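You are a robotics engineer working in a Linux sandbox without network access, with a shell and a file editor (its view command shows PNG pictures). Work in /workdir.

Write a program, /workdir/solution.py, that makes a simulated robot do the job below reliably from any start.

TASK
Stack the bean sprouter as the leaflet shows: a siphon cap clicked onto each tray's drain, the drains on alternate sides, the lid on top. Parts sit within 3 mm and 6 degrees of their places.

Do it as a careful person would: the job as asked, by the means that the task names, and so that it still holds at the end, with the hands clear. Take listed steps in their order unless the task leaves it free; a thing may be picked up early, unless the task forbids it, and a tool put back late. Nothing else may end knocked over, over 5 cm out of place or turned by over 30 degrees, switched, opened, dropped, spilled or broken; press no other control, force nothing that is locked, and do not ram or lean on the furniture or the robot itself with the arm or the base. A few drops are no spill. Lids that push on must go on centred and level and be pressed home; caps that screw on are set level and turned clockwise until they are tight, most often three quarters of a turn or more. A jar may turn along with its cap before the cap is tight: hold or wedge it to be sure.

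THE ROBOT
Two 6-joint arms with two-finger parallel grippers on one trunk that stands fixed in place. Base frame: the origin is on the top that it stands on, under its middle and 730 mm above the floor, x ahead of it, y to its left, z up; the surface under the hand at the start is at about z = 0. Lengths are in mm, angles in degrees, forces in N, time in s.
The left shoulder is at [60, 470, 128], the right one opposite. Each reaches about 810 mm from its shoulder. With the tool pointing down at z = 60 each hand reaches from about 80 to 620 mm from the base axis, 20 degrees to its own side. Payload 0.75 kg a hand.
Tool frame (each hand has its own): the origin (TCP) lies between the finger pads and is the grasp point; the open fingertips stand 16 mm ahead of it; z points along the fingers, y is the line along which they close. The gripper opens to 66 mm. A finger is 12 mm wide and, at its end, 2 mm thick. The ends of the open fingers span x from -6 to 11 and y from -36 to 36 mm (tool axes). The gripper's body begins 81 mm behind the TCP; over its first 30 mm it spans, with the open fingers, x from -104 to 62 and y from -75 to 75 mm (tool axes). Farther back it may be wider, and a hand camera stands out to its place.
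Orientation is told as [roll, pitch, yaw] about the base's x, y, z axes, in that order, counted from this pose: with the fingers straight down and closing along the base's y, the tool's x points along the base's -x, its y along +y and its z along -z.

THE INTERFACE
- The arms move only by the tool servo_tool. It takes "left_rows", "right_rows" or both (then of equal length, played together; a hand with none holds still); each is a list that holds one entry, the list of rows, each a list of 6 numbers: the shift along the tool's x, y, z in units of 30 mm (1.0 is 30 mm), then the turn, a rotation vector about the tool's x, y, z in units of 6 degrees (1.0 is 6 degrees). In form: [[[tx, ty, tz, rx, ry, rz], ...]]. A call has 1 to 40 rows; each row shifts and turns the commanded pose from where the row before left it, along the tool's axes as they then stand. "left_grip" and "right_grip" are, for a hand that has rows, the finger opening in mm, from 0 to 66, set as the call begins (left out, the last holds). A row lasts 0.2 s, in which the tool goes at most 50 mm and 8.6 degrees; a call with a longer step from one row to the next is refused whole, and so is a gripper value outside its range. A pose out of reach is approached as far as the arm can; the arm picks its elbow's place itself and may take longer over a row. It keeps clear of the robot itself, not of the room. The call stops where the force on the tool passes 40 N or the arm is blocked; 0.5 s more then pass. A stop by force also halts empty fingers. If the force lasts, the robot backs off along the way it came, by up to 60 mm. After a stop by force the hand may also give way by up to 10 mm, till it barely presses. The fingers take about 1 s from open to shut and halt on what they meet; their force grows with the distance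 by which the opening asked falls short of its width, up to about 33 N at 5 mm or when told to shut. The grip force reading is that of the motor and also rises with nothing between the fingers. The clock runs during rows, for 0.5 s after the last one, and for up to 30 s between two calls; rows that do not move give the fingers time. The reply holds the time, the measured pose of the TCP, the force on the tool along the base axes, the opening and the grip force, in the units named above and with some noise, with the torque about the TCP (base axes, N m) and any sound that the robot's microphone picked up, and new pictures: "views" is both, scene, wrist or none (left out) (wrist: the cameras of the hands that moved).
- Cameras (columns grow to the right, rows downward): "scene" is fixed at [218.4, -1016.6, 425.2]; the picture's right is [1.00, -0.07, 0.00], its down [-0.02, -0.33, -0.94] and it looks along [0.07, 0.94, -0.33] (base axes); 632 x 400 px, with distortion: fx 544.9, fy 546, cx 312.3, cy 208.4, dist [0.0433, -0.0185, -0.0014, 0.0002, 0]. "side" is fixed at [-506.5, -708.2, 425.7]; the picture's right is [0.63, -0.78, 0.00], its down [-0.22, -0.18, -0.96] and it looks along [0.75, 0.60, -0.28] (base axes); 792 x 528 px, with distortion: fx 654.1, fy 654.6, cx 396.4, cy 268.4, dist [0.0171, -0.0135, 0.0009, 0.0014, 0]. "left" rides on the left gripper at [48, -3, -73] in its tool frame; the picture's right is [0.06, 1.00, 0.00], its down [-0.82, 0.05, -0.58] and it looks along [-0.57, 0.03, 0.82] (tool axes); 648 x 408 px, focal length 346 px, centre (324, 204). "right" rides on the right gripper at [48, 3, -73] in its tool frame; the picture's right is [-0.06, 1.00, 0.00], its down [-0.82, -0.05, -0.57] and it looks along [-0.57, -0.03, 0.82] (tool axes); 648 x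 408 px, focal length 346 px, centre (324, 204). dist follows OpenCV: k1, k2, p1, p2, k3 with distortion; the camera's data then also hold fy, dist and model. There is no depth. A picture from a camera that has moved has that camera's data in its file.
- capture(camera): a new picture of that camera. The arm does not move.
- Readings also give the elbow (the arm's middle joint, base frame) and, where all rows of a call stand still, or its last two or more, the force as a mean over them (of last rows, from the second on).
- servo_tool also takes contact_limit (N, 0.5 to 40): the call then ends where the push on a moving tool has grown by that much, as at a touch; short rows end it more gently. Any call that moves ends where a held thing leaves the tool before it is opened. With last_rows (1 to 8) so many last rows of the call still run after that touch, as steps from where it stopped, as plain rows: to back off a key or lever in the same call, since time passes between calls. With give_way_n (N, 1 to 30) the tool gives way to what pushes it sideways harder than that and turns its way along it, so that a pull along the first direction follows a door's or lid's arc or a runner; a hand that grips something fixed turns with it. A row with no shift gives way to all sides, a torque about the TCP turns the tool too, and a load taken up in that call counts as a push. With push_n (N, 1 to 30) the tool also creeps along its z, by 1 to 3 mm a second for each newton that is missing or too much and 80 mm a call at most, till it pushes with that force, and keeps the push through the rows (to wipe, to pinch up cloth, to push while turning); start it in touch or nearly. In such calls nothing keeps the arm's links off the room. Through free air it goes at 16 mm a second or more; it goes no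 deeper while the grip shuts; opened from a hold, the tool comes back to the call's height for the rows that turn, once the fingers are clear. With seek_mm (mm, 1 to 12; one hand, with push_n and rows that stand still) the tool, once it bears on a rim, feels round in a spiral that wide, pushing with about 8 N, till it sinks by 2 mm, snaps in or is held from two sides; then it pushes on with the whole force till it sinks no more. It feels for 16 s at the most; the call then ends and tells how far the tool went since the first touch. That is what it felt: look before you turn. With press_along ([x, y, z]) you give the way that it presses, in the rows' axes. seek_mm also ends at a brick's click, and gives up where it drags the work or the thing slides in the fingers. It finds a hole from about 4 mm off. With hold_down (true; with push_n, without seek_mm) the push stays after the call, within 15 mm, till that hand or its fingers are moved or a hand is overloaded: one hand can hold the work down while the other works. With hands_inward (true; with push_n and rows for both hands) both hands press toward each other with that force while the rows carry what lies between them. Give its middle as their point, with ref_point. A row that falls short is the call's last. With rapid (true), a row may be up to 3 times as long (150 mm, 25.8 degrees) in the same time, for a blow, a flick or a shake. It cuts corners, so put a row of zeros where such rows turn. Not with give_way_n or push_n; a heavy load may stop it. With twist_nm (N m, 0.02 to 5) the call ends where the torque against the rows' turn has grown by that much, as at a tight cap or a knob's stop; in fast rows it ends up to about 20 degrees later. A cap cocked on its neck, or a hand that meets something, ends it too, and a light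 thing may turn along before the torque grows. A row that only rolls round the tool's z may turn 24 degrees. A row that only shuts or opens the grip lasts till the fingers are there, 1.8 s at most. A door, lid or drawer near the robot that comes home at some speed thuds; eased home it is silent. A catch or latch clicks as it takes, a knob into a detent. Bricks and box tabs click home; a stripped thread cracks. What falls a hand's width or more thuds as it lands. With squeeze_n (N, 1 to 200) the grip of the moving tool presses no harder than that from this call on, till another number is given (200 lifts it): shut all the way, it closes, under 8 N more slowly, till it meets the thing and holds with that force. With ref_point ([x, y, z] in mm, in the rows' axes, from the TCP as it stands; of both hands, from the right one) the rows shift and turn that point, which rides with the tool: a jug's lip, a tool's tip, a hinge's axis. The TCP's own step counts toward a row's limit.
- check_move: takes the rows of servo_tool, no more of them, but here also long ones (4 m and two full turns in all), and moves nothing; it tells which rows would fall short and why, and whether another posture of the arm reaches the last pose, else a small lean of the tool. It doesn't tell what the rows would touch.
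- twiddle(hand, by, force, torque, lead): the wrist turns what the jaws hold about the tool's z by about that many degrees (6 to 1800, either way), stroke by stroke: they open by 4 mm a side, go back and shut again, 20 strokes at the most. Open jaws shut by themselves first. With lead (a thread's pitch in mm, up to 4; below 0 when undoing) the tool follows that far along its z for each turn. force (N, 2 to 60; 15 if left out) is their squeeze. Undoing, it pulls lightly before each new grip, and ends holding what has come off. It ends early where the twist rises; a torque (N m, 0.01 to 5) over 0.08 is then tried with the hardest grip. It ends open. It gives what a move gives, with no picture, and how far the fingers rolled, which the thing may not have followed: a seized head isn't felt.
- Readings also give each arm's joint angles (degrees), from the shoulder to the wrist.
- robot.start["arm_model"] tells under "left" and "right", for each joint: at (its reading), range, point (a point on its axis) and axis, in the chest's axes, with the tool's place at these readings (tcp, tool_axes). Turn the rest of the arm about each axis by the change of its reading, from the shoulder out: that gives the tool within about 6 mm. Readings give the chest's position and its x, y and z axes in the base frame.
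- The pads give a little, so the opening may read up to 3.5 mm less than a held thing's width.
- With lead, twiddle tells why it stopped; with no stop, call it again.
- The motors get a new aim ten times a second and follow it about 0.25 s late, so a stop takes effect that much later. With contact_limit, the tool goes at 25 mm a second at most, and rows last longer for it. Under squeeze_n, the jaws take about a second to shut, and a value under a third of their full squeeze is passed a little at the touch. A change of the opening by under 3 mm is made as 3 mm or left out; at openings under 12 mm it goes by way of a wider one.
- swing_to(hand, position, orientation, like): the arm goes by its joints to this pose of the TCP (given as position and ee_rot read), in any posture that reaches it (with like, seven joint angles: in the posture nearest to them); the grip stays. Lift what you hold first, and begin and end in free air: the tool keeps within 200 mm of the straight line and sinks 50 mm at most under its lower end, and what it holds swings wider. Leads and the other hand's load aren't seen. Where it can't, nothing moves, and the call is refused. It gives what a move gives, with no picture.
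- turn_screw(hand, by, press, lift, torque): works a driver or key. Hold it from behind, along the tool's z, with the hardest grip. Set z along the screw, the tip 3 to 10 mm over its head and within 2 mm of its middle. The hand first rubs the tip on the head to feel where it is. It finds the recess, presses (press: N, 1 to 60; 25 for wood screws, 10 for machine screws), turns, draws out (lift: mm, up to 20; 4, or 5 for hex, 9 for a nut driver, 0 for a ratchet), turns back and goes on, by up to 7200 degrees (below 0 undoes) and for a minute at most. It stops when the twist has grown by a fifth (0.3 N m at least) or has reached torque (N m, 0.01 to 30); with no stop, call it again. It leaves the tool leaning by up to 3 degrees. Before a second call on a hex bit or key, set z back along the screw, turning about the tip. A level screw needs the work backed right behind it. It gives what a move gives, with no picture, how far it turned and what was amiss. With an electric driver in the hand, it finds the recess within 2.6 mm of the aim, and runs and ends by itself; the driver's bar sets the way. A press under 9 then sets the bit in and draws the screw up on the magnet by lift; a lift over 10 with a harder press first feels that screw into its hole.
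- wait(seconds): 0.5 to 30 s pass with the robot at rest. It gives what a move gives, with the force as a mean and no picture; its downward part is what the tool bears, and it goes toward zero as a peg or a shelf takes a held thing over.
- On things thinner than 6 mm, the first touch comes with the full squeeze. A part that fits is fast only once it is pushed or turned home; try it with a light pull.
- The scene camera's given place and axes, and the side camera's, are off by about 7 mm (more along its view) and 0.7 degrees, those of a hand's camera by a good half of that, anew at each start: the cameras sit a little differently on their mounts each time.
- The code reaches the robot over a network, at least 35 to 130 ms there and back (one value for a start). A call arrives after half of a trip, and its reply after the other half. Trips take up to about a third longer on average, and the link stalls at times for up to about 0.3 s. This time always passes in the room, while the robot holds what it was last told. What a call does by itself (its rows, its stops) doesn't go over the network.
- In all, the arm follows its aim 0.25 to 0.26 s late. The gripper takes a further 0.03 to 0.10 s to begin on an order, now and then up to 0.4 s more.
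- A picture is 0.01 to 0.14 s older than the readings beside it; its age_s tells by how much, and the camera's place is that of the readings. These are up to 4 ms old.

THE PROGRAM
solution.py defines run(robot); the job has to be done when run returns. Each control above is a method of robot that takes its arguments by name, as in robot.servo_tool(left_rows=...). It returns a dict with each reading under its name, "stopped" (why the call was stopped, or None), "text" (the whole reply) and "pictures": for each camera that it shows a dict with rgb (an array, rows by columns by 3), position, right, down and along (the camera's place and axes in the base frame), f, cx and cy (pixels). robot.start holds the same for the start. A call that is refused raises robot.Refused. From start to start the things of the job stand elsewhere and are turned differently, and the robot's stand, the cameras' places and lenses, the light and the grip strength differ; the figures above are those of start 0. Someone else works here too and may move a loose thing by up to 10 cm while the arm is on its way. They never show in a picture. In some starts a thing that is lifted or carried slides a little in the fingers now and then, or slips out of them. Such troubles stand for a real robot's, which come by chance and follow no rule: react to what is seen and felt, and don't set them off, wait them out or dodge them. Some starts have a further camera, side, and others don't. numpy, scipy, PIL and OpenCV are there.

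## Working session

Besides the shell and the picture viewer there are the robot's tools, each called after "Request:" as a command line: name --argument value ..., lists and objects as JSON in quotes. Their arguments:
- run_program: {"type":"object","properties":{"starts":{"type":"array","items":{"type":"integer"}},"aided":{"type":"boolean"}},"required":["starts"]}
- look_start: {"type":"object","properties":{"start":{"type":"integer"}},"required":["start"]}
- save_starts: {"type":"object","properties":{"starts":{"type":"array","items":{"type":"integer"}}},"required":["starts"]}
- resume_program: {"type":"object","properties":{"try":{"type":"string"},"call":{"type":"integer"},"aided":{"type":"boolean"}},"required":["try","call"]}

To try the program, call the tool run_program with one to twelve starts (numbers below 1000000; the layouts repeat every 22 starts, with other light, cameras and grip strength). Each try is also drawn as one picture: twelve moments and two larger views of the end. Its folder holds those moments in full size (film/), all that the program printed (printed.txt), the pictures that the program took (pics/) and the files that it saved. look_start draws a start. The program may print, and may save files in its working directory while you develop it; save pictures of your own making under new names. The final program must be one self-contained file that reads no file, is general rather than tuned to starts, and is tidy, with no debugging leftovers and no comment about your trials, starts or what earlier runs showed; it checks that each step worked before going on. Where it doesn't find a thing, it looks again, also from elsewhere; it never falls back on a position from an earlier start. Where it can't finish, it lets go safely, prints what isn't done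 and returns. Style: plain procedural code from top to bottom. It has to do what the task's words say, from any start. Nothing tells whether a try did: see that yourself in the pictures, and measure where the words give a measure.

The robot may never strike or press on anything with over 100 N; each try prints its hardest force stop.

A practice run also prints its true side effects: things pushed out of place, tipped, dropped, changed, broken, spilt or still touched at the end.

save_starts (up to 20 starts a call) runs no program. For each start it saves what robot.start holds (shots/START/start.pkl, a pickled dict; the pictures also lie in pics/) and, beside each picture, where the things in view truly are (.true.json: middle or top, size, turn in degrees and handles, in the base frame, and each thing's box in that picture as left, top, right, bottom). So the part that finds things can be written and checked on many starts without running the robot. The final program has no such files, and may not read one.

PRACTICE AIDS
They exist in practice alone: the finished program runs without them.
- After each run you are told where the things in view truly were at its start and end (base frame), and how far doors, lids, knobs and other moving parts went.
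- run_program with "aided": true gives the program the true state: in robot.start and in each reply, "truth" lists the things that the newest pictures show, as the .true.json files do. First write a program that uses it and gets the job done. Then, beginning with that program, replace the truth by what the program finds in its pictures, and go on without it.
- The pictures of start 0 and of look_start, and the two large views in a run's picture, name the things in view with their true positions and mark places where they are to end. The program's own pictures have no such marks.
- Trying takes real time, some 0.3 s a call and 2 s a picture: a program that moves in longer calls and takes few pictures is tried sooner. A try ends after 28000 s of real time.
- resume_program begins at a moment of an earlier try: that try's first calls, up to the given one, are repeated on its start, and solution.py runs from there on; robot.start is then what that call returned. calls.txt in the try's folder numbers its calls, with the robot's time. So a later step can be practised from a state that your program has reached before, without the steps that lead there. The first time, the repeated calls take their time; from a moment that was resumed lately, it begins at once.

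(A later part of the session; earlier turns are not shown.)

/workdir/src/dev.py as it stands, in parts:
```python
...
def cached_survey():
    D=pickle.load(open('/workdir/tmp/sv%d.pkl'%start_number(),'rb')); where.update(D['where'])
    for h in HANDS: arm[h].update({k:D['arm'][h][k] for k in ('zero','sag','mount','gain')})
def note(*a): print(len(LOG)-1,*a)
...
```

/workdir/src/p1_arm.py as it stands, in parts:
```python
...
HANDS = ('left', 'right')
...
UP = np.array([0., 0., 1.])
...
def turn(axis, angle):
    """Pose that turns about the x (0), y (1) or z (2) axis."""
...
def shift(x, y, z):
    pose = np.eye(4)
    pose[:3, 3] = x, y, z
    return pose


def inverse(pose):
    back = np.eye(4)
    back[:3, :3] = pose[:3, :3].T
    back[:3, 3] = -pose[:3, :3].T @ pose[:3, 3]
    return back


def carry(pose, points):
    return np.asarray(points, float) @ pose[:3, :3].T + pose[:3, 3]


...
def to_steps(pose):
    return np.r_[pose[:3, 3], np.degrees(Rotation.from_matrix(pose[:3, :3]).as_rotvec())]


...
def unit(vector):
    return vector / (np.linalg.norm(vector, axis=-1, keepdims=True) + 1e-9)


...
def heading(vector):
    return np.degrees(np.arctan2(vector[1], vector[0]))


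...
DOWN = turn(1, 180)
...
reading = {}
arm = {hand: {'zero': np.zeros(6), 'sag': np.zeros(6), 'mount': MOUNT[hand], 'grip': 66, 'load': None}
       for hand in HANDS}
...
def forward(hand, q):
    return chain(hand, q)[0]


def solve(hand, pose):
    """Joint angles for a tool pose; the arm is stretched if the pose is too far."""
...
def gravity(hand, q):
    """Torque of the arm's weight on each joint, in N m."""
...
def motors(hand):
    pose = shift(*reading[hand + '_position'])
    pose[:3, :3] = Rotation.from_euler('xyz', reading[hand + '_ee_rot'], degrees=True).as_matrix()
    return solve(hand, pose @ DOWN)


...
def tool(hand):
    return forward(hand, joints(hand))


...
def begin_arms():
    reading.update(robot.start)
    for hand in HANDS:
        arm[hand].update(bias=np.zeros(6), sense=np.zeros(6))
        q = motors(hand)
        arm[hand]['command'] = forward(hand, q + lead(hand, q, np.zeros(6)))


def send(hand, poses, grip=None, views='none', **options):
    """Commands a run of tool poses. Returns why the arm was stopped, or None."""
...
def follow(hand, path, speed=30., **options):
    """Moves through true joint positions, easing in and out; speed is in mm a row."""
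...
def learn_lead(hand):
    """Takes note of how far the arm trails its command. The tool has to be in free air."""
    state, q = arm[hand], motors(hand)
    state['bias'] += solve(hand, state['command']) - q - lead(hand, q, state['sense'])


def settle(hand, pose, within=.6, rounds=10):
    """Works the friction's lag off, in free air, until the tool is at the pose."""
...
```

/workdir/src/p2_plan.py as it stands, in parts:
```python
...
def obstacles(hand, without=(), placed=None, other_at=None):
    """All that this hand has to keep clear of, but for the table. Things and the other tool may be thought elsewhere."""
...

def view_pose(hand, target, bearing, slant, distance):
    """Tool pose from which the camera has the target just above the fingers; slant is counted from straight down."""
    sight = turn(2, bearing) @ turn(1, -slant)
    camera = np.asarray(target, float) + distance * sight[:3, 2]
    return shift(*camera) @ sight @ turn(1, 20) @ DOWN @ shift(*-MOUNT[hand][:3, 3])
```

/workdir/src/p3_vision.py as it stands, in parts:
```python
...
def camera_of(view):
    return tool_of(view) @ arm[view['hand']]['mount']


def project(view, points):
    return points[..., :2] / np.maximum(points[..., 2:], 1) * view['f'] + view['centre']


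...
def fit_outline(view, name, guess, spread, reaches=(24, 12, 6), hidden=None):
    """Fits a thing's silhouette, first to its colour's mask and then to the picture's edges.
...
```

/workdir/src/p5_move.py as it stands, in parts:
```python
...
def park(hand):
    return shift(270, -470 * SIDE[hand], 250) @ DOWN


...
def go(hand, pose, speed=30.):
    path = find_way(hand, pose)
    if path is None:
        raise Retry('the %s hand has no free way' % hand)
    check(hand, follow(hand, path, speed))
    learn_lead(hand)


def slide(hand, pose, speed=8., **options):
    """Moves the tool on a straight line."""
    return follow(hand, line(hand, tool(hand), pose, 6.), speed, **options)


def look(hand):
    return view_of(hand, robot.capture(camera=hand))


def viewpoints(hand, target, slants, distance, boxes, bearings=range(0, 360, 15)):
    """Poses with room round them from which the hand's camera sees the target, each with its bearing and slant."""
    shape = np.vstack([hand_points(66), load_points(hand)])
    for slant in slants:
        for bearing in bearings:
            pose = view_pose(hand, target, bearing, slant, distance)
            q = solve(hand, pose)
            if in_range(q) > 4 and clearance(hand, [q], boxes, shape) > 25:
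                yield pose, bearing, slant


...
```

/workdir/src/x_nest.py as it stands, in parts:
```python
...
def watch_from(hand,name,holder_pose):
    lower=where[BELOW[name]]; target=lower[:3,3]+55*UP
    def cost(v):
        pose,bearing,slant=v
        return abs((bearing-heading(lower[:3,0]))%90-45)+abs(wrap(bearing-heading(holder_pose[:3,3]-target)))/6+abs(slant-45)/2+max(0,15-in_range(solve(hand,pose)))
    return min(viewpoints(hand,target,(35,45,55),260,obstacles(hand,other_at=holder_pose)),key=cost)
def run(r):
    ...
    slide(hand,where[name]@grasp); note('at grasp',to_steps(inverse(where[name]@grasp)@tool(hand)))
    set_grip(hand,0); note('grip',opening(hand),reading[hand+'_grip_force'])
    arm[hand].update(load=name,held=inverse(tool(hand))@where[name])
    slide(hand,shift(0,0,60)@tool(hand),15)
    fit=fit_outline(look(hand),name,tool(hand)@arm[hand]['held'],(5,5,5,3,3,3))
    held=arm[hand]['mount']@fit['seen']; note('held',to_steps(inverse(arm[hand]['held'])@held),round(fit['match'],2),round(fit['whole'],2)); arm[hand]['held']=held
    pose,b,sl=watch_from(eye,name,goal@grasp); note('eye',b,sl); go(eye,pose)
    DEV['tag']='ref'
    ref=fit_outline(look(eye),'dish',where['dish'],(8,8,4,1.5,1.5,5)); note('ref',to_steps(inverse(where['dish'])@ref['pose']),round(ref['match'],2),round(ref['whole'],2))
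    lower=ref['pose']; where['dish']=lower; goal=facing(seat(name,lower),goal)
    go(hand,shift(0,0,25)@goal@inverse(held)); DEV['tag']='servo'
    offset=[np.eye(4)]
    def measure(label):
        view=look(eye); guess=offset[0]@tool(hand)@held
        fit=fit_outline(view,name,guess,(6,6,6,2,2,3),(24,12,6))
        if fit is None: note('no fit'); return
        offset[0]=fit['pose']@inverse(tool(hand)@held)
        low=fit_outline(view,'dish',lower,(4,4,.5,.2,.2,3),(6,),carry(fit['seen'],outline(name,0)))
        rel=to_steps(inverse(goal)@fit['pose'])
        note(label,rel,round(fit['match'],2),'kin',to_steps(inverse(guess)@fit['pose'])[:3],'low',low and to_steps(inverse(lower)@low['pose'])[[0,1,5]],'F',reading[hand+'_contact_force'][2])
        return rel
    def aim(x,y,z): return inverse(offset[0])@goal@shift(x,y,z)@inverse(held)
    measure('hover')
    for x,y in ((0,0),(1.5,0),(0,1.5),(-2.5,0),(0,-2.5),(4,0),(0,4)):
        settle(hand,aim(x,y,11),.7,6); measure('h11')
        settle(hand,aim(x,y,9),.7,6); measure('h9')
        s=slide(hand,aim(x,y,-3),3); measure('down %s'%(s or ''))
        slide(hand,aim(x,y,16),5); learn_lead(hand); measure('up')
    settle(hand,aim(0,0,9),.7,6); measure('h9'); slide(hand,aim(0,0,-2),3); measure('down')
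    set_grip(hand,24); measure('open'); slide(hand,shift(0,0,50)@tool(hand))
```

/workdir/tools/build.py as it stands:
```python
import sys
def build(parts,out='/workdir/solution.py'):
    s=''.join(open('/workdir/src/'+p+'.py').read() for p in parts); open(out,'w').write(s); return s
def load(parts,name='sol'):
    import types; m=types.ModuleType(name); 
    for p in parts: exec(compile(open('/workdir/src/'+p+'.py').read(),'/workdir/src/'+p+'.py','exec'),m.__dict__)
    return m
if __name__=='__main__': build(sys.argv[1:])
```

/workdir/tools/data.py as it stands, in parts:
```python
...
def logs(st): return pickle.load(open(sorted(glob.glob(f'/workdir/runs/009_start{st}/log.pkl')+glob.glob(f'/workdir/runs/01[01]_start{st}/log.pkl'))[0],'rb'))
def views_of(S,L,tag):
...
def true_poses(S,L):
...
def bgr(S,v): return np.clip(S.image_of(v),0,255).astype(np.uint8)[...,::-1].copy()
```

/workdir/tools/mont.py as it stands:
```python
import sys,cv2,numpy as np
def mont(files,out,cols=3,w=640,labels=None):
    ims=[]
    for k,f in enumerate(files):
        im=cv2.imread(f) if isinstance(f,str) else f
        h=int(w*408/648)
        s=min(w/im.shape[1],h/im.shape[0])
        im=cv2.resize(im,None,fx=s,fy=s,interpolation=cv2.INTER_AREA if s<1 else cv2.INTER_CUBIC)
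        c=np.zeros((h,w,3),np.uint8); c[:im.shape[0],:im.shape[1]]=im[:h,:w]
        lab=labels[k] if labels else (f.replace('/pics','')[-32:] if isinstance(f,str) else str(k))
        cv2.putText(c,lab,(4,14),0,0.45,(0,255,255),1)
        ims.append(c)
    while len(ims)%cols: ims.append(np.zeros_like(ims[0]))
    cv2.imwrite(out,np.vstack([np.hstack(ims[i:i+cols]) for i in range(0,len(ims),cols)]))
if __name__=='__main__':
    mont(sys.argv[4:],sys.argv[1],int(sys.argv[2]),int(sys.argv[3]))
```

```bash
cd /workdir; head -14 runs/012_start3/printed.txt; ls runs/012_start3/pics | tr '\n' ' '; python3 tools/mont.py tmp/m.png 2 648 $(ls runs/012_start3/pics/*{left,right}.png | sort | sed -n '4p;5p;6p;7p;10p;38p')
```

```text
4 look green [-0.3 -1.2  1.3  0.5  0.2 -0.2] 0.79
7 above [-3.3  0.7  0.2  1.1 -0.1 -0.1] 0.74 0.17
11 at grasp [ 0.6 -0.2 -0.5  0.1 -0.2 -0. ]
12 grip 2.5 22.1
14 held [-0.4 -0.2 -0.3  0.1 -0.1  0.1] 1.0 0.04
14 eye 60 45
16 ref [-0.7  0.   1.3 -0.9  0.9 -0.6] 0.86 0.65
18 hover [ 4.   4.3 16.3  0.6 -1.5  0.1] 0.83 kin [ 3.2  2.1 -6.2] low [ 0.  -0.3  0.2] F -5.9
25 h11 [ 0.6 -0.8 13.6 -0.1 -0.1  0. ] 0.9 kin [-0.2 -0.6  0. ] low [ 0.  -0.1  0.2] F -9.3
29 h9 [-0.2  0.8  9.1  0.4  0.   0.1] 0.93 kin [0.1 0.3 0.3] low [-0.1 -0.1  0.2] F -3.5
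31 down  [-0.1  0.3 -0.2 -1.3  0.2  0.3] 0.92 kin [-0.7 -0.9  1. ] low [-0.  -0.   0.2] F 10.0
33 up [-1.7  2.7 12.7  1.   0.4  0.2] 0.86 kin [ 0.5  0.3 -1.3] low [ 0.4 -0.3  0.3] F -9.9
40 h11 [ 0.3  2.   9.8  0.8  0.5 -0.1] 0.79 kin [-0.2  0.4  0.1] low [ 0.5 -0.4  0.3] F 1.6
47 h9 [ 0.2  0.5  9.1 -0.1  0.2  0.1] 0.83 kin [-0.1 -0.2 -0.1] low [ 0.4 -0.3  0.3] F 1.6
000_left.json 000_left.png 000_right.json 000_right.png 000_scene.json 000_scene.png 000_side.json 000_side.png 006_left.json 006_left.png 010_left.json 010_left.png 018_left.json 018_left.png 021_right.json 021_right.png 023_right.json 023_right.png 031_right.json 031_right.png 036_right.json 036_right.png 038_right.json 038_right.png 041_right.json 041_right.png 049_right.json 049_right.png 057_right.json 057_right.png 059_right.json 059_right.png 062_right.json 062_right.png 070_right.json 070_right.png 074_right.json 074_right.png 077_right.json 077_right.png 079_right.json 079_right.png 087_right.json 087_right.png 095_right.json 095_right.png 097_right.json 097_right.png 100_right.json 100_right.png 108_right.json 108_right.png 114_right.json 114_right.png 117_right.json 117_right.png 119_right.json 119_right.png 127_right.json 127_right.png 130_right.json 130_right.png 133_right.json 133_right.png 135_right.json 135_right.png 143_right.json 143_right.png 151_right.json 151_right.png 153_right.json 153_right.png 155_right.json 155_right.png 163_right.json 163_right.png 165_right.json 165_right.png 168_right.json 168_right.png 
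```

View /workdir/tmp/m.png

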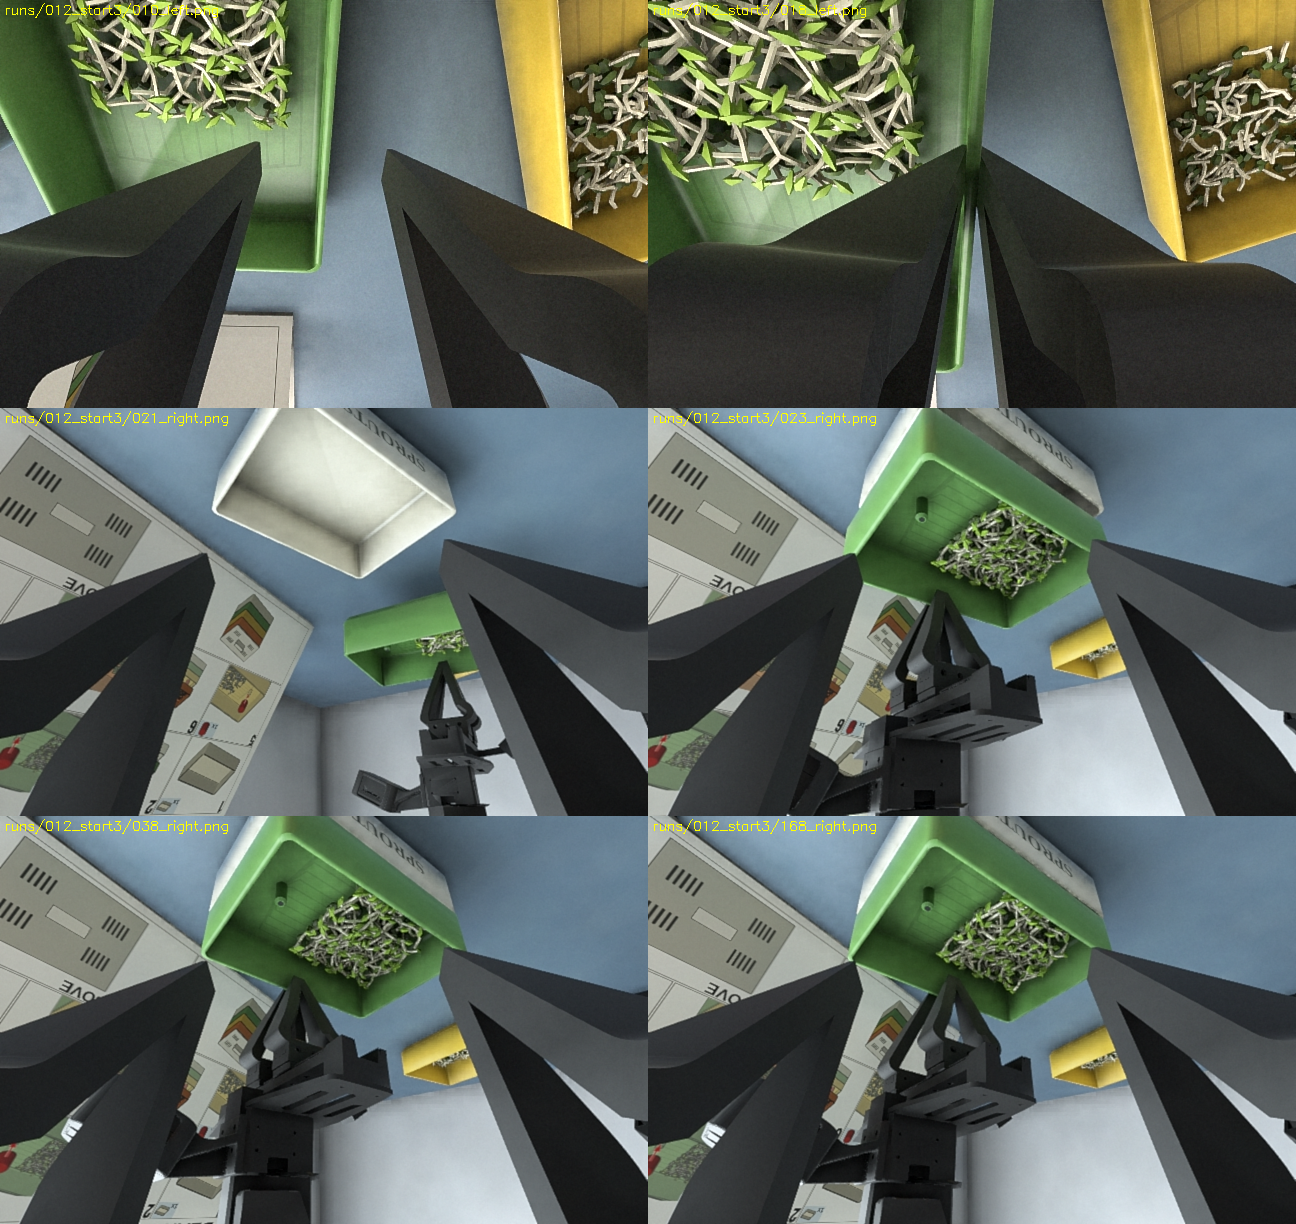

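```bash
cd /workdir; export OMP_NUM_THREADS=1; cat > tools/jit.py <<'EOF'
import sys; sys.path.insert(0,'tools')
from data import *
S=load(['p1_arm']); L=pickle.load(open(sys.argv[1]+'/log.pkl','rb')); h=sys.argv[2]; last=None
for k,e in enumerate(L):
    if e['name']!='servo_tool' or h+'_rows' not in e['args']: continue
    S.reading.update(e['r']); q=S.motors(h); c=S.solve(h,e['cmd'][h])
    if last and int(sys.argv[3])<=k<=int(sys.argv[4]): print(k,len(e['args'][h+'_rows'][0]),'dc',c-last[1],'dq',q-last[0],'q-c',q-c)
    last=q,c
print(q,S.gravity(h,q)); print(L[int(sys.argv[4])-1]['r']['text'])
EOF
python3 tools/jit.py runs/012_start3 left 18 64
```

```text
19 2 dc [-0.17  0.56  0.53 -0.2   0.68 -0.12] dq [-0.28  0.69 -0.2   0.07  0.85  0.01] q-c [ 0.01  0.24 -0.48  0.27  0.19 -0.28]
20 2 dc [ 0.03 -2.15  0.3  -0.18  0.02 -0.13] dq [ 0.03 -0.09  0.73 -0.3  -0.24  0.16] q-c [ 0.02  2.3  -0.04  0.15 -0.08  0.02]
21 2 dc [ 0.   -0.04 -0.78  0.    0.17 -0.3 ] dq [ 0.02 -0.03 -0.77 -0.06  0.61  0.02] q-c [ 0.03  2.3  -0.03  0.09  0.36  0.34]
22 2 dc [-0.01 -0.01  0.75  0.03 -0.35 -0.26] dq [-0.03 -0.02  0.6  -0.03 -0.67 -0.32] q-c [ 0.02  2.29 -0.19  0.03  0.03  0.28]
23 2 dc [ 0.01  0.01 -0.62  0.05  0.36 -0.03] dq [ 0.02 -0.08  0.08  0.06  0.19  0.01] q-c [ 0.03  2.2   0.52  0.03 -0.14  0.32]
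24 2 dc [-0.    0.09 -0.28  0.02  0.1  -0.04] dq [ 0.01 -0.   -0.63 -0.08  0.34  0.01] q-c [ 0.04  2.1   0.17 -0.07  0.1   0.37]
26 2 dc [ 0.03  0.08  1.07  0.08 -0.58  0.03] dq [-0.01  0.02  0.82  0.06 -0.66 -0.3 ] q-c [ 0.    2.05 -0.08 -0.1   0.03  0.04]
27 2 dc [ 0.03  0.05 -0.09  0.05 -0.04  0.3 ] dq [ 0.02 -0.11  0.16 -0.03 -0.15  0.02] q-c [-0.01  1.88  0.17 -0.17 -0.07 -0.24]
28 2 dc [ 0.02  2.19 -0.65  0.06  0.05  0.23] dq [-0.04  0.04 -0.05  0.39 -0.09  0.32] q-c [-0.07 -0.27  0.77  0.15 -0.22 -0.14]
30 7 dc [ 0.12  0.41  2.36 -0.43 -2.02  0.22] dq [ 0.12  0.6   0.93 -0.17 -1.38 -0.05] q-c [-0.07 -0.08 -0.66  0.42  0.43 -0.41]
32 6 dc [-0.65 -3.08 -3.15  1.8   3.27 -0.93] dq [-0.41 -0.65 -1.78  1.39  2.56 -0.45] q-c [ 0.16  2.35  0.71  0.01 -0.29  0.07]
34 2 dc [ 0.2   2.57 -0.43 -0.73 -0.3   0.35] dq [ 0.    0.06 -0.44 -0.45 -0.12  0.04] q-c [-0.03 -0.16  0.7   0.29 -0.11 -0.24]
35 2 dc [ 0.09  0.49 -0.04 -0.39 -0.08  0.26] dq [-0.07  0.43 -0.11 -0.24 -0.05  0.25] q-c [-0.19 -0.22  0.63  0.45 -0.07 -0.25]
36 2 dc [ 0.14  0.06  0.06 -0.25 -0.05  0.08] dq [ 0.21 -0.02 -0.02 -0.66 -0.08  0.17] q-c [-0.12 -0.31  0.55  0.04 -0.11 -0.17]
37 2 dc [-0.01  0.08  0.08  0.21 -0.   -0.03] dq [ 0.02  0.05 -0.    0.1  -0.07  0.02] q-c [-0.09 -0.34  0.47 -0.07 -0.17 -0.12]
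38 2 dc [-0.02  0.04  0.08  0.09  0.04 -0.04] dq [ 0.01  0.16 -0.02  0.15  0.02 -0.  ] q-c [-0.05 -0.22  0.37 -0.01 -0.19 -0.07]
39 2 dc [-0.03 -2.15  0.52 -0.    0.03 -0.04] dq [ 0.01 -0.03  0.15  0.28  0.11 -0.01] q-c [-0.    1.9  -0.    0.27 -0.1  -0.04]
41 2 dc [ 0.12 -0.15  0.5  -0.6  -0.43  0.1 ] dq [ 0.05 -0.04  0.71 -0.9  -0.51  0.13] q-c [-0.08  2.01  0.21 -0.02 -0.18 -0.01]
42 2 dc [ 0.09 -0.11 -0.56  0.   -0.12  0.01] dq [ 0.03 -0.02 -0.54  0.05  0.02 -0.08] q-c [-0.13  2.11  0.23  0.03 -0.04 -0.09]
43 2 dc [ 0.07 -0.09  0.77 -0.03 -0.14  0.06] dq [ 0.03 -0.05  0.56 -0.01 -0.2   0.04] q-c [-0.17  2.15  0.02  0.04 -0.1  -0.12]
44 2 dc [ 0.04 -0.05 -0.58 -0.02 -0.02  0.04] dq [ 0.2  -0.03 -1.02 -0.04  0.54  0.09] q-c [-0.01  2.17 -0.42  0.02  0.46 -0.06]
45 2 dc [-0.2  -0.02  1.18  0.   -0.34 -0.03] dq [-0.03 -0.02  0.84  0.04 -0.31 -0.03] q-c [ 0.15  2.16 -0.76  0.06  0.5  -0.06]
46 2 dc [-0.07  0.01  0.   -0.02 -0.16 -0.01] dq [-0.01 -0.02  0.01  0.    0.01 -0.01] q-c [ 0.22  2.14 -0.75  0.08  0.66 -0.06]
48 7 dc [-0.11  2.81  1.52  0.07 -2.14 -0.04] dq [-0.07  0.04  1.58  0.43 -1.95 -0.1 ] q-c [ 0.26 -0.63 -0.69  0.43  0.85 -0.12]
50 7 dc [-0.66  0.44 -5.    1.88  5.19 -1.29] dq [-0.64  1.25 -4.21  1.08  4.21 -0.63] q-c [ 0.28  0.18  0.1  -0.36 -0.13  0.54]
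52 2 dc [ 0.45 -2.62  1.32 -0.54 -0.48  0.36] dq [-0.02 -0.    0.43 -0.09  0.01 -0.21] q-c [-0.18  2.8  -0.79  0.1   0.37 -0.04]
53 2 dc [ 0.36 -0.59  0.51 -0.42 -0.34  0.45] dq [ 0.27 -0.85  1.08 -0.22 -0.68  0.28] q-c [-0.27  2.53 -0.22  0.29  0.03 -0.21]
54 2 dc [ 0.17  2.3  -0.88 -0.29  0.07  0.26] dq [ 0.3   0.02 -0.43 -0.45 -0.09  0.33] q-c [-0.14  0.26  0.24  0.13 -0.14 -0.13]
55 2 dc [-0.04  0.25 -0.08 -0.02  0.28  0.02] dq [ 0.03  0.02 -0.14 -0.05 -0.06  0.04] q-c [-0.06  0.03  0.17  0.1  -0.48 -0.12]
56 2 dc [-0.17  0.23  0.05  0.02  0.16 -0.  ] dq [-0.01  0.18 -0.17 -0.04  0.21  0.19] q-c [ 0.09 -0.02 -0.05  0.04 -0.43  0.07]
57 2 dc [-0.06  0.05  0.62  0.04  0.04 -0.13] dq [-0.04  0.29  0.37 -0.04  0.29  0.06] q-c [ 0.11  0.22 -0.3  -0.04 -0.18  0.26]
59 2 dc [-0.01  0.01 -0.55  0.08 -0.34 -0.07] dq [-0.01 -0.01 -0.03  0.14 -0.21 -0.01] q-c [ 0.12  0.21  0.22  0.02 -0.06  0.32]
60 2 dc [-0.01  0.01 -0.11 -0.   -0.06 -0.06] dq [ 0.   -0.06  0.13 -0.03 -0.17  0.01] q-c [ 0.13  0.13  0.47 -0.   -0.16  0.39]
61 2 dc [-0.01  0.08 -0.23  0.01  0.04 -0.07] dq [-0.06  0.04 -0.23  0.07  0.06 -0.06] q-c [ 0.09  0.09  0.47  0.05 -0.14  0.39]
63 7 dc [ 0.62 -0.04  3.1  -0.66 -2.6   0.21] dq [ 0.39  0.1   1.81 -0.61 -1.85 -0.35] q-c [-0.15  0.23 -0.82  0.09  0.62 -0.16]
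[-56.9   38.75  47.38  -0.59  94.68  17.05] [ 0.    8.02  3.48  0.03  0.06 -0.  ]
clock: 76.5
left_position: [345.0, 21.8, 88.7]
left_ee_rot: [-0.9, 0.7, -73.0]
left_contact_force: [3.5, -6.4, 5.9]
left_wrist_torque: [0.45, 0.26, 0.03]
left_grip_width: 2.5
left_grip_force: 22.2
left_joint angles: [57.3, 39.4, 0.0, 57.1, 0.7, 84.5, -15.8]
left_elbow: [187.9, 271.0, 322.0]
right_position: [246.4, -96.4, 188.6]
right_ee_rot: [0.9, -23.2, 59.0]
right_contact_force: [-0.8, -2.3, 0.4]
right_wrist_torque: [-0.03, 0.05, 0.01]
right_grip_width: 65.9
right_grip_force: 0.1
right_joint angles: [64.0, -2.8, 0.0, 104.1, -1.2, 55.6, 5.2]
right_elbow: [80.1, -429.9, 430.9]
left joints allow a turn about the tool's z of: [160.0, -190.0]
chest position: [0.0, -0.3, 128.1]
chest axes: [[1.0, 0.0, 0.0], [0.0, 1.0, 0.0], [0.0, 0.0, 1.0]]
```

```bash
cd /workdir; export OMP_NUM_THREADS=1
cat > src/x_sysid.py <<'EOF'

def run(r):
    global robot
    robot=r; begin_arms(); cached_survey()
    for h in HANDS: go(h,park(h))
    h='left'
    go(h,shift(300,60,170)@turn(2,-60)@DOWN)
    def cmd(dq,n=1,tail=0,**o):
        c=solve(h,arm[h]['command']); send(h,[forward(h,c+np.array(dq,float)*(k+1)/n) for k in range(n)]+[forward(h,c+np.array(dq,float))]*tail,**o)
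    Z=np.zeros(6); I=np.eye(6)
    DEV['tag']='zero1'
    for k in range(15): cmd(Z)
    DEV['tag']='zero10'
    for k in range(10): cmd(Z,10)
    DEV['tag']='wait'
    for k in range(5): reading.update(robot.wait(seconds=2))
    for j in (0,2,4):
        DEV['tag']='stair%d'%j
        for s in (1,-1,-1,1):
            for k in range(12): cmd(.1*s*I[j])
    for n in (1,3,10):
        DEV['tag']='ramp%d'%n
        for k in range(16): cmd((-1)**k*np.array([1.5,0,2.5,1.5,-2,1.5]),n,1)
    DEV['tag']='limit'
    for k in range(16): cmd((-1)**k*np.array([1.5,0,2.5,1.5,-2,1.5]),3,1,contact_limit=30)
EOF
python3 tools/build.py p1_arm p2_plan p3_vision p4_survey p5_move x_sysid dev
```

```text
(no output)
```

Request:
run_program --starts '[3]' --aided true

```text
start 3: the program ran to its end; ended at 284 s after 241 calls; force stops 0; side effects: none; picture: runs/013_start3/film.png
truly, at the start (base frame, mm): sprouter drip dish middle [296.0, 5.0, 23.0], turned -71.0 degrees; green sprouting tray middle [296.0, 185.0, 23.0], turned -5.0 degrees; yellow sprouting tray middle [294.0, 372.0, 23.0], turned -156.0 degrees; orange sprouting tray middle [239.0, -182.0, 23.0], turned 1.0 degrees; vented sprouter lid middle [364.0, -416.0, 15.0], turned 157.0 degrees; siphon cap middle [186.0, -297.0, 9.0], turned -163.0 degrees; siphon cap middle [382.0, -168.0, 9.0], turned -153.0 degrees; siphon cap middle [190.0, -375.0, 9.0], turned 62.0 degrees; peg rack middle [278.0, -278.0, 9.0], turned -90.0 degrees; leaflet middle [543.0, -4.0, 133.0], turned -94.0 degrees
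truly, at the end (base frame, mm): sprouter drip dish middle [296.0, 5.0, 23.0], turned -71.0 degrees; green sprouting tray middle [296.0, 185.0, 23.0], turned -5.0 degrees; yellow sprouting tray middle [294.0, 372.0, 23.0], turned -156.0 degrees; orange sprouting tray middle [239.0, -182.0, 23.0], turned 1.0 degrees; vented sprouter lid middle [364.0, -416.0, 15.0], turned 157.0 degrees; siphon cap middle [186.0, -297.0, 9.0], turned -163.0 degrees; siphon cap middle [382.0, -168.0, 9.0], turned -153.0 degrees; siphon cap middle [190.0, -375.0, 9.0], turned 62.0 degrees; leaflet middle [543.0, -4.0, 133.0], turned -94.0 degrees; peg rack middle [278.0, -278.0, 9.0], turned -90.0 degrees; red plug middle [245.0, -670.0, 8.0], turned -90.0 degrees; red plug middle [245.0, -750.0, 8.0], turned -90.0 degrees
```

```bash
cd /workdir; export OMP_NUM_THREADS=1; cat > tools/jit2.py <<'EOF'
import sys; sys.path.insert(0,'tools')
from data import *
S=load(['p1_arm']); L=pickle.load(open(sys.argv[1]+'/log.pkl','rb')); h='left'; G={}
for k,e in enumerate(L):
    if not e['tag']: continue
    S.reading.update(e['r']); G.setdefault(e['tag'],[]).append((S.motors(h),S.solve(h,e['cmd'][h]),S.reading[h+'_position']))
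f=lambda a:' '.join('%5.2f'%x for x in a)
q0=G['zero1'][0][0]
for t,v in G.items():
    q,c,p=(np.array(x) for x in zip(*v)); print(t)
    if t.startswith('stair'):
        j=int(t[-1]); print(' c',f(c[:,j]-q0[j])); print(' q',f(q[:,j]-q0[j])); print(' others sd of step',f(np.diff(q,axis=0).std(0)))
    elif t[:4] in('ramp','limi'):
        print(' + mean',f((q-c)[::2].mean(0)),'sd',f((q-c)[::2].std(0)),'xyz sd',f(p[::2].std(0))); print(' - mean',f((q-c)[1::2].mean(0)),'sd',f((q-c)[1::2].std(0)),'xyz sd',f(p[1::2].std(0)))
    else:
        for j in range(6): print(' ',j,f((q-c)[:,j]))
EOF
python3 tools/jit2.py runs/013_start3
```

```text
zero1
  0  0.14  0.14  0.14  0.16  0.16  0.15  0.15  0.14  0.09  0.10  0.09  0.08  0.08  0.07  0.06
  1 -0.13 -0.16 -0.14 -0.11 -0.08 -0.05 -0.10 -0.08 -0.06 -0.03 -0.01  0.01  0.03  0.05  0.09
  2  0.13  0.16  0.13  0.07  0.03 -0.05  0.04  0.01 -0.07 -0.12 -0.15 -0.18 -0.21 -0.24 -0.26
  3 -0.04 -0.04 -0.04 -0.04 -0.04 -0.04 -0.05 -0.05 -0.05 -0.05 -0.05 -0.05 -0.05 -0.05 -0.05
  4  0.24  0.14  0.16  0.19  0.20  0.25  0.11  0.12  0.17  0.19  0.20  0.21  0.22  0.24  0.22
  5  0.01  0.01  0.01  0.03  0.03  0.02  0.02  0.01 -0.04 -0.04 -0.04 -0.05 -0.05 -0.06 -0.07
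zero10
  0  0.05  0.04  0.03  0.05  0.04  0.02  0.02  0.02  0.02  0.01
  1  0.05  0.09  0.11  0.23  0.25  0.26  0.26  0.31  0.31  0.41
  2 -0.18 -0.23 -0.22 -0.41 -0.41 -0.40 -0.37 -0.43 -0.39 -0.53
  3 -0.05 -0.05 -0.05 -0.05 -0.05 -0.05 -0.05 -0.05 -0.05 -0.04
  4  0.08  0.08  0.06  0.23  0.20  0.19  0.15  0.16  0.12  0.26
  5 -0.08  0.01  0.00  0.02  0.01 -0.01 -0.01 -0.01 -0.01 -0.02
wait
  0  0.01 -0.01 -0.01 -0.01 -0.01
  1  0.41  0.39  0.39  0.41  0.41
  2 -0.51 -0.38 -0.36 -0.38 -0.36
  3 -0.04 -0.04 -0.04 -0.04 -0.04
  4  0.24  0.14  0.12  0.11  0.09
  5 -0.02 -0.04 -0.04 -0.04 -0.04
stair0
 c -0.04  0.06  0.16  0.26  0.36  0.46  0.56  0.66  0.76  0.86  0.96  1.06  0.96  0.86  0.76  0.66  0.56  0.46  0.36  0.26  0.16  0.06 -0.04 -0.14 -0.24 -0.34 -0.44 -0.54 -0.64 -0.74 -0.84 -0.94 -1.04 -1.14 -1.24 -1.34 -1.24 -1.14 -1.04 -0.94 -0.84 -0.74 -0.64 -0.54 -0.44 -0.34 -0.24 -0.14
 q -0.15 -0.14 -0.01  0.07  0.15  0.39  0.40  0.50  0.59  0.66  0.75  0.81  0.83  0.83  0.81  0.70  0.69  0.59  0.48  0.37  0.27  0.25  0.15  0.07 -0.11 -0.24 -0.24 -0.41 -0.44 -0.76 -0.85 -0.91 -0.97 -1.09 -1.19 -1.25 -1.25 -1.22 -1.16 -1.05 -0.94 -0.90 -0.89 -0.81 -0.75 -0.61 -0.53 -0.44
 others sd of step  0.10  0.03  0.07  0.05  0.10  0.07
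stair2
 c -0.03  0.07  0.17  0.27  0.37  0.47  0.57  0.67  0.77  0.87  0.97  1.07  0.97  0.87  0.77  0.67  0.57  0.47  0.37  0.27  0.17  0.07 -0.03 -0.13 -0.23 -0.33 -0.43 -0.53 -0.63 -0.73 -0.83 -0.93 -1.03 -1.13 -1.23 -1.33 -1.23 -1.13 -1.03 -0.93 -0.83 -0.73 -0.63 -0.53 -0.43 -0.33 -0.23 -0.13
 q -0.07 -0.07 -0.04  0.32  0.32  0.41  0.87  0.91  0.91  0.79  0.79  1.13  1.15  1.16  1.13  1.13  1.02  0.76  0.71  0.61  0.53  0.46  0.36  0.22 -0.08 -0.18 -0.16 -0.22 -0.45 -0.52 -0.70 -0.69 -0.70 -0.76 -0.71 -1.43 -1.34 -1.24 -1.20 -1.15 -1.10 -0.88 -0.75 -0.81 -0.56 -0.55 -0.62  0.06
 others sd of step  0.02  0.04  0.21  0.06  0.10  0.04
stair4
 c -0.14 -0.04  0.06  0.16  0.26  0.36  0.46  0.56  0.66  0.76  0.86  0.96  0.86  0.76  0.66  0.56  0.46  0.36  0.26  0.16  0.06 -0.04 -0.14 -0.24 -0.34 -0.44 -0.54 -0.64 -0.74 -0.84 -0.94 -1.04 -1.14 -1.24 -1.34 -1.44 -1.34 -1.24 -1.14 -1.04 -0.94 -0.84 -0.74 -0.64 -0.54 -0.44 -0.34 -0.24
 q -0.45 -0.37 -0.35 -0.35 -0.32  0.42  0.45  0.46  0.48  0.59  0.62  0.48  0.63  0.84  0.88  0.88  0.91  0.79  0.80  0.38  0.38  0.41  0.44  0.46 -0.39 -0.39 -0.72 -0.75 -0.78 -0.76 -0.73 -1.14 -1.14 -1.14 -1.11 -1.08 -1.20 -1.20 -1.22 -1.22 -1.22 -1.11 -0.79 -0.92 -0.92 -0.80 -0.66 -0.64
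 others sd of step  0.01  0.04  0.08  0.06  0.21  0.02
ramp1
 + mean -0.17  0.45 -0.45 -0.11  0.22 -0.31 sd  0.09  0.02  0.15  0.11  0.13  0.09 xyz sd  0.55  0.42  0.79
 - mean  0.09  0.44  0.36  0.23 -0.19  0.09 sd  0.09  0.03  0.11  0.14  0.07  0.09 xyz sd  0.56  0.34  0.61
ramp3
 + mean -0.21  0.49 -0.23 -0.15  0.15 -0.27 sd  0.08  0.02  0.31  0.09  0.24  0.11 xyz sd  0.37  0.48  1.56
 - mean  0.00  0.48  0.35  0.31 -0.13  0.11 sd  0.06  0.02  0.20  0.07  0.17  0.09 xyz sd  0.46  0.30  1.08
ramp10
 + mean -0.21  0.48 -0.34 -0.12  0.13 -0.23 sd  0.08  0.04  0.26  0.15  0.18  0.13 xyz sd  0.35  0.38  1.17
 - mean -0.03  0.49  0.16  0.36 -0.02  0.20 sd  0.08  0.03  0.33  0.14  0.24  0.07 xyz sd  0.39  0.50  1.66
limit
 + mean -0.20  0.51 -0.69 -0.15  0.44 -0.30 sd  0.08  0.03  0.27  0.05  0.19  0.10 xyz sd  0.50  0.57  1.38
 - mean  0.03  0.52  0.39  0.29 -0.27  0.10 sd  0.15  0.03  0.20  0.22  0.12  0.15 xyz sd  0.61  0.39  0.97
```

```bash
cd /workdir; export OMP_NUM_THREADS=1
python3 - <<'EOF'
p=open('src/p2_plan.py').read()
p=p.replace('''def view_pose(hand, target, bearing, slant, distance):''','''def view_pose(hand, target, bearing, slant, distance, aim=20):''').replace("sight @ turn(1, 20) @ DOWN","sight @ turn(1, aim) @ DOWN")
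open('src/p2_plan.py','w').write(p)
p=open('src/p5_move.py').read()
p=p.replace("def viewpoints(hand, target, slants, distance, boxes, bearings=range(0, 360, 15)):","def viewpoints(hand, target, slants, distance, boxes, aim=20):").replace("for bearing in bearings:","for bearing in range(0, 360, 15):").replace("view_pose(hand, target, bearing, slant, distance)","view_pose(hand, target, bearing, slant, distance, aim)")
open('src/p5_move.py','w').write(p)
p=open('src/x_nest.py').read()
p=p.replace("target=lower[:3,3]+55*UP","target=lower[:3,3]+40*UP").replace("viewpoints(hand,target,(35,45,55),260,obstacles(hand,other_at=holder_pose))","viewpoints(hand,target,(35,45,55),290,obstacles(hand,other_at=holder_pose),23)")
p=p.replace("abs((bearing-heading(lower[:3,0]))%90-45)+","abs(abs((bearing-heading(lower[:3,0])+90)%180-90)-20)/2+")
p=p.replace("(8,8,4,1.5,1.5,5)); note('ref'","(8,8,4,.5,.5,5)); note('ref'")
a=p.index("    for x,y in ((0,0)"); b=p.index("    settle(hand,aim(0,0,9),.7,6); measure('h9')")
p=p[:a]+'''    def wiggle(centre,rad):
        t=np.linspace(0,1,33)[1:]; r=rad*np.minimum(1,np.minimum(2*t,6*(1-t)))
        path=[solve(hand,centre@held@shift(a*np.cos(6*np.pi*b),a*np.sin(6*np.pi*b),0)@turn(2,.3*a*np.sin(10*np.pi*b))@inverse(held)) for a,b in zip(r,t)]
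        return follow(hand,path,2.)
    for k,(x,y) in enumerate(((3,0),(0,-3),(-2.5,2.5),(0,3),(-3,0),(2,-2),(3,0),(0,-3),(-2.5,2.5))):
        settle(hand,aim(x,y,10),1,4); measure('h10')
        s=slide(hand,aim(x,y,0),3); measure('down %s'%(s or ''))
        if k<6: s=wiggle(aim(x,y,0),3); measure('wiggled %s'%(s or ''))
        else:
            s=send(hand,[arm[hand]['command']]*3,push_n=6,seek_mm=4); measure('seek %s'%(s or '')); note(reading['text'][:200].split('clock')[0])
        slide(hand,aim(x,y,18),5); learn_lead(hand)
        view=look(eye); fit=fit_outline(view,name,offset[0]@tool(hand)@held,(6,6,6,2,2,3)); offset[0]=fit['pose']@inverse(tool(hand)@held)
'''+p[b:]
p=p.replace("note(label,rel,round(fit['match'],2),'kin',to_steps(inverse(guess)@fit['pose'])[:3],'low'","note(label,rel,'low'")
open('src/x_nest.py','w').write(p)
EOF
python3 tools/build.py p1_arm p2_plan p3_vision p4_survey p5_move x_nest dev
```

```text
(no output)
```

Request:
run_program --starts '[3]' --aided true

```text
start 3: the program ran to its end; ended at 248 s after 136 calls; force stops 0; side effects: none; picture: runs/014_start3/film.png
truly, at the start (base frame, mm): sprouter drip dish middle [296.0, 5.0, 23.0], turned -71.0 degrees; green sprouting tray middle [296.0, 185.0, 23.0], turned -5.0 degrees; yellow sprouting tray middle [294.0, 372.0, 23.0], turned -156.0 degrees; orange sprouting tray middle [239.0, -182.0, 23.0], turned 1.0 degrees; vented sprouter lid middle [364.0, -416.0, 15.0], turned 157.0 degrees; siphon cap middle [186.0, -297.0, 9.0], turned -163.0 degrees; siphon cap middle [382.0, -168.0, 9.0], turned -153.0 degrees; siphon cap middle [190.0, -375.0, 9.0], turned 62.0 degrees; peg rack middle [278.0, -278.0, 9.0], turned -90.0 degrees; leaflet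 middle [543.0, -4.0, 133.0], turned -94.0 degrees
truly, at the end (base frame, mm): sprouter drip dish middle [301.0, 8.0, 23.0], turned -71.0 degrees; green sprouting tray middle [294.0, 6.0, 65.0], turned -70.0 degrees; yellow sprouting tray middle [294.0, 372.0, 23.0], turned -156.0 degrees; orange sprouting tray middle [239.0, -182.0, 23.0], turned 1.0 degrees; vented sprouter lid middle [364.0, -416.0, 15.0], turned 157.0 degrees; siphon cap middle [186.0, -297.0, 9.0], turned -163.0 degrees; siphon cap middle [382.0, -168.0, 9.0], turned -153.0 degrees; siphon cap middle [190.0, -375.0, 9.0], turned 62.0 degrees; leaflet middle [543.0, -4.0, 133.0], turned -94.0 degrees; peg rack middle [278.0, -278.0, 9.0], turned -90.0 degrees
] low [ 0.4 -0.4 -0.2] F -7.0
23 h10 [ 3.  -0.4  9.1  0.6  0.1 -0.4] low [0.4 0.3 0.1] F -5.1
25 down  [ 4.9  1.9  5.1 -0.4 -1.2  0.4] low [ 0.3 -0.4 -0.3] F 2.0
28 wiggled  [ 4.3  0.3  5.1  0.1 -0.7 -0.4] low [0.3 0.  0.1] F 0.5
35 h10 [ 0.9 -3.6 14.2  0.5 -0.7 -0.4] low [0.3 1.3 0.1] F -6.9
37 down  [-2.3 -3.9  4.1 -2.1 -0.4  0.3] low [0.2 1.5 0. ] F 5.7
40 wiggled  [-1.9  1.9  0.6  0.8 -0.5  0.5] low [ 0.7 -0.6  0.7] F 1.4
46 h10 [-3.1  1.8 11.  -0.4  0.   0.3] low [ 0.7 -2.3  0.7] F -7.3
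48 down  [-4.2  3.2  2.8 -0.3 -0.1  0.5] low [ 0.7 -2.4  0.7] F 3.5
51 wiggled  [-3.6  2.7  0.1 -0.1 -0.6  0.3] low [ 1.6 -1.3  0.7] F 11.2
58 h10 [-0.   3.3 10.1 -0.2 -0.6  0.2] low [ 1.8 -3.1  0.7] F 1.1
60 down  [-2.1  4.5  1.6 -0.5 -1.9  0.3] low [ 1.6 -3.6  0.5] F 8.4
64 wiggled  [-1.2  5.3 -0.   0.1 -0.6 -0.2] low [ 0.3 -4.1 -0. ] F 13.8
71 h10 [-5.1  0.1  7.8 -0.4  0.   0.4] low [ 0.4 -4.1 -0.1] F -2.3
73 down  [-3.  -0.9  3.7 -2.6 -0.6 -0.3] low [ 0.4 -4.1 -0.1] F 8.4
76 wiggled  [-3.4  5.4  0.  -0.  -0.7  0.2] low [ 0.9 -4.3  0.3] F 11.3
83 h10 [-0.2 -1.7  6.2 -0.1 -0.2  0.9] low [ 0.9 -4.4  0.4] F 2.5
85 down  [ 3.2 -1.4  5.4 -0.8 -0.9  0.2] low [ 0.9 -4.3  0.3] F -3.7
89 wiggled  [ 1.4 -4.4  6.7 -1.8 -2.6 -0.6] low [ 0.9 -4.3  0.4] F 3.2
96 h10 [ 1.3  0.3  6.4  0.2 -0.2  0.7] low [ 0.8 -4.3  0.4] F 1.2
98 down  [ 4.   0.5  5.4 -1.3 -1.2  0.1] low [ 0.8 -4.3  0.4] F 7.4
100 seek stopped in row 3 (left hand): it sank and bears again, or is held from two sides; the commanded pose is now the measured one [ 7.2 -1.6  6.5 -8.3 -6.8  0.3] low [ 0.8 -4.3  0.4] F 8.1
100 
107 h10 [-12.4  -4.4   5.6  -0.7   0.2   1.5] low [ 0.8 -4.4  0.4] F -0.2
109 down  [-17.2  -3.4  -3.4  -0.8   2.4   2. ] low [ 0.8 -4.3  0.4] F 11.6
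111 seek stopped in row 3 (left hand): it sank and bears again, or is held from two sides; the commanded pose is now the measured one [-27.2  -0.4 -19.4  -0.6   1.6   0.5] low [ 0.9 -4.3  0.4] F 1.6
111 
118 h10 [-10.8   1.9   9.    1.5   0.1   1.3] low [ 0.9 -4.4  0.4] F -2.5
120 down  [-19.3   3.6  -6.6  -0.4   2.5   0.6] low [ 0.9 -4.3  0.4] F 10.7
122 seek stopped in row 3 (left hand): it sank and bears again, or is held from two sides; the commanded pose is now the measured one [-24.6   3.  -11.   -1.    4.1  -0.5] low [ 0.9 -4.3  0.4] F 7.8
122 
131 h9 [ 2.   0.1 18.7 -0.2 -0.6  0.3] low [ 0.7 -4.4  0.3] F -8.7
133 down [-2.7 -2.8  3.5 -3.1 -0.8  0.5] low [ 0.7 -4.3  0.3] F 6.6
135 open [-2.8 -2.9  3.6 -3.3 -0.6  0.6] low [ 0.7 -4.4  0.3] F -4.0
```

```bash
cd /workdir; export OMP_NUM_THREADS=1
cat > tools/capv.py <<'EOF'
import sys; sys.path.insert(0,'tools')
from data import *
ims=[];lab=[]
for st in (0,1,5,11,15,17):
    S=load(['p1_arm','p2_plan','p3_vision','p4_survey']); D=pickle.load(open(f'tmp/sv{st}.pkl','rb')); S.arm.update(D['arm']); L=logs(st); V=views_of(S,L,'cap'); T=true_poses(S,L)
    for v in V:
        C=S.camera_of(v); best=None
        for n in ('cap0','cap1','cap2'):
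            p=S.project(v,S.carry(S.inverse(C),T[n]['centre'])); d=np.linalg.norm(p-[324,111])
            if best is None or d<best[0]: best=d,p,T[n]
        _,p,t=best; im=bgr(S,v); x,y=p.astype(int)
        a=np.array([np.cos(np.radians(t['yaw'])),np.sin(np.radians(t['yaw'])),0])
        ims.append(cv2.resize(im[max(y-32,0):y+32,x-50:x+50],None,fx=2,fy=2,interpolation=cv2.INTER_CUBIC)); lab.append('%d %+.1f'%(st,a@S.unit(C[:3,3]-t['centre'])))
mont(ims,'tmp/m.png',6,200,lab)
EOF
python3 tools/capv.py
```

```text
(no output)
```

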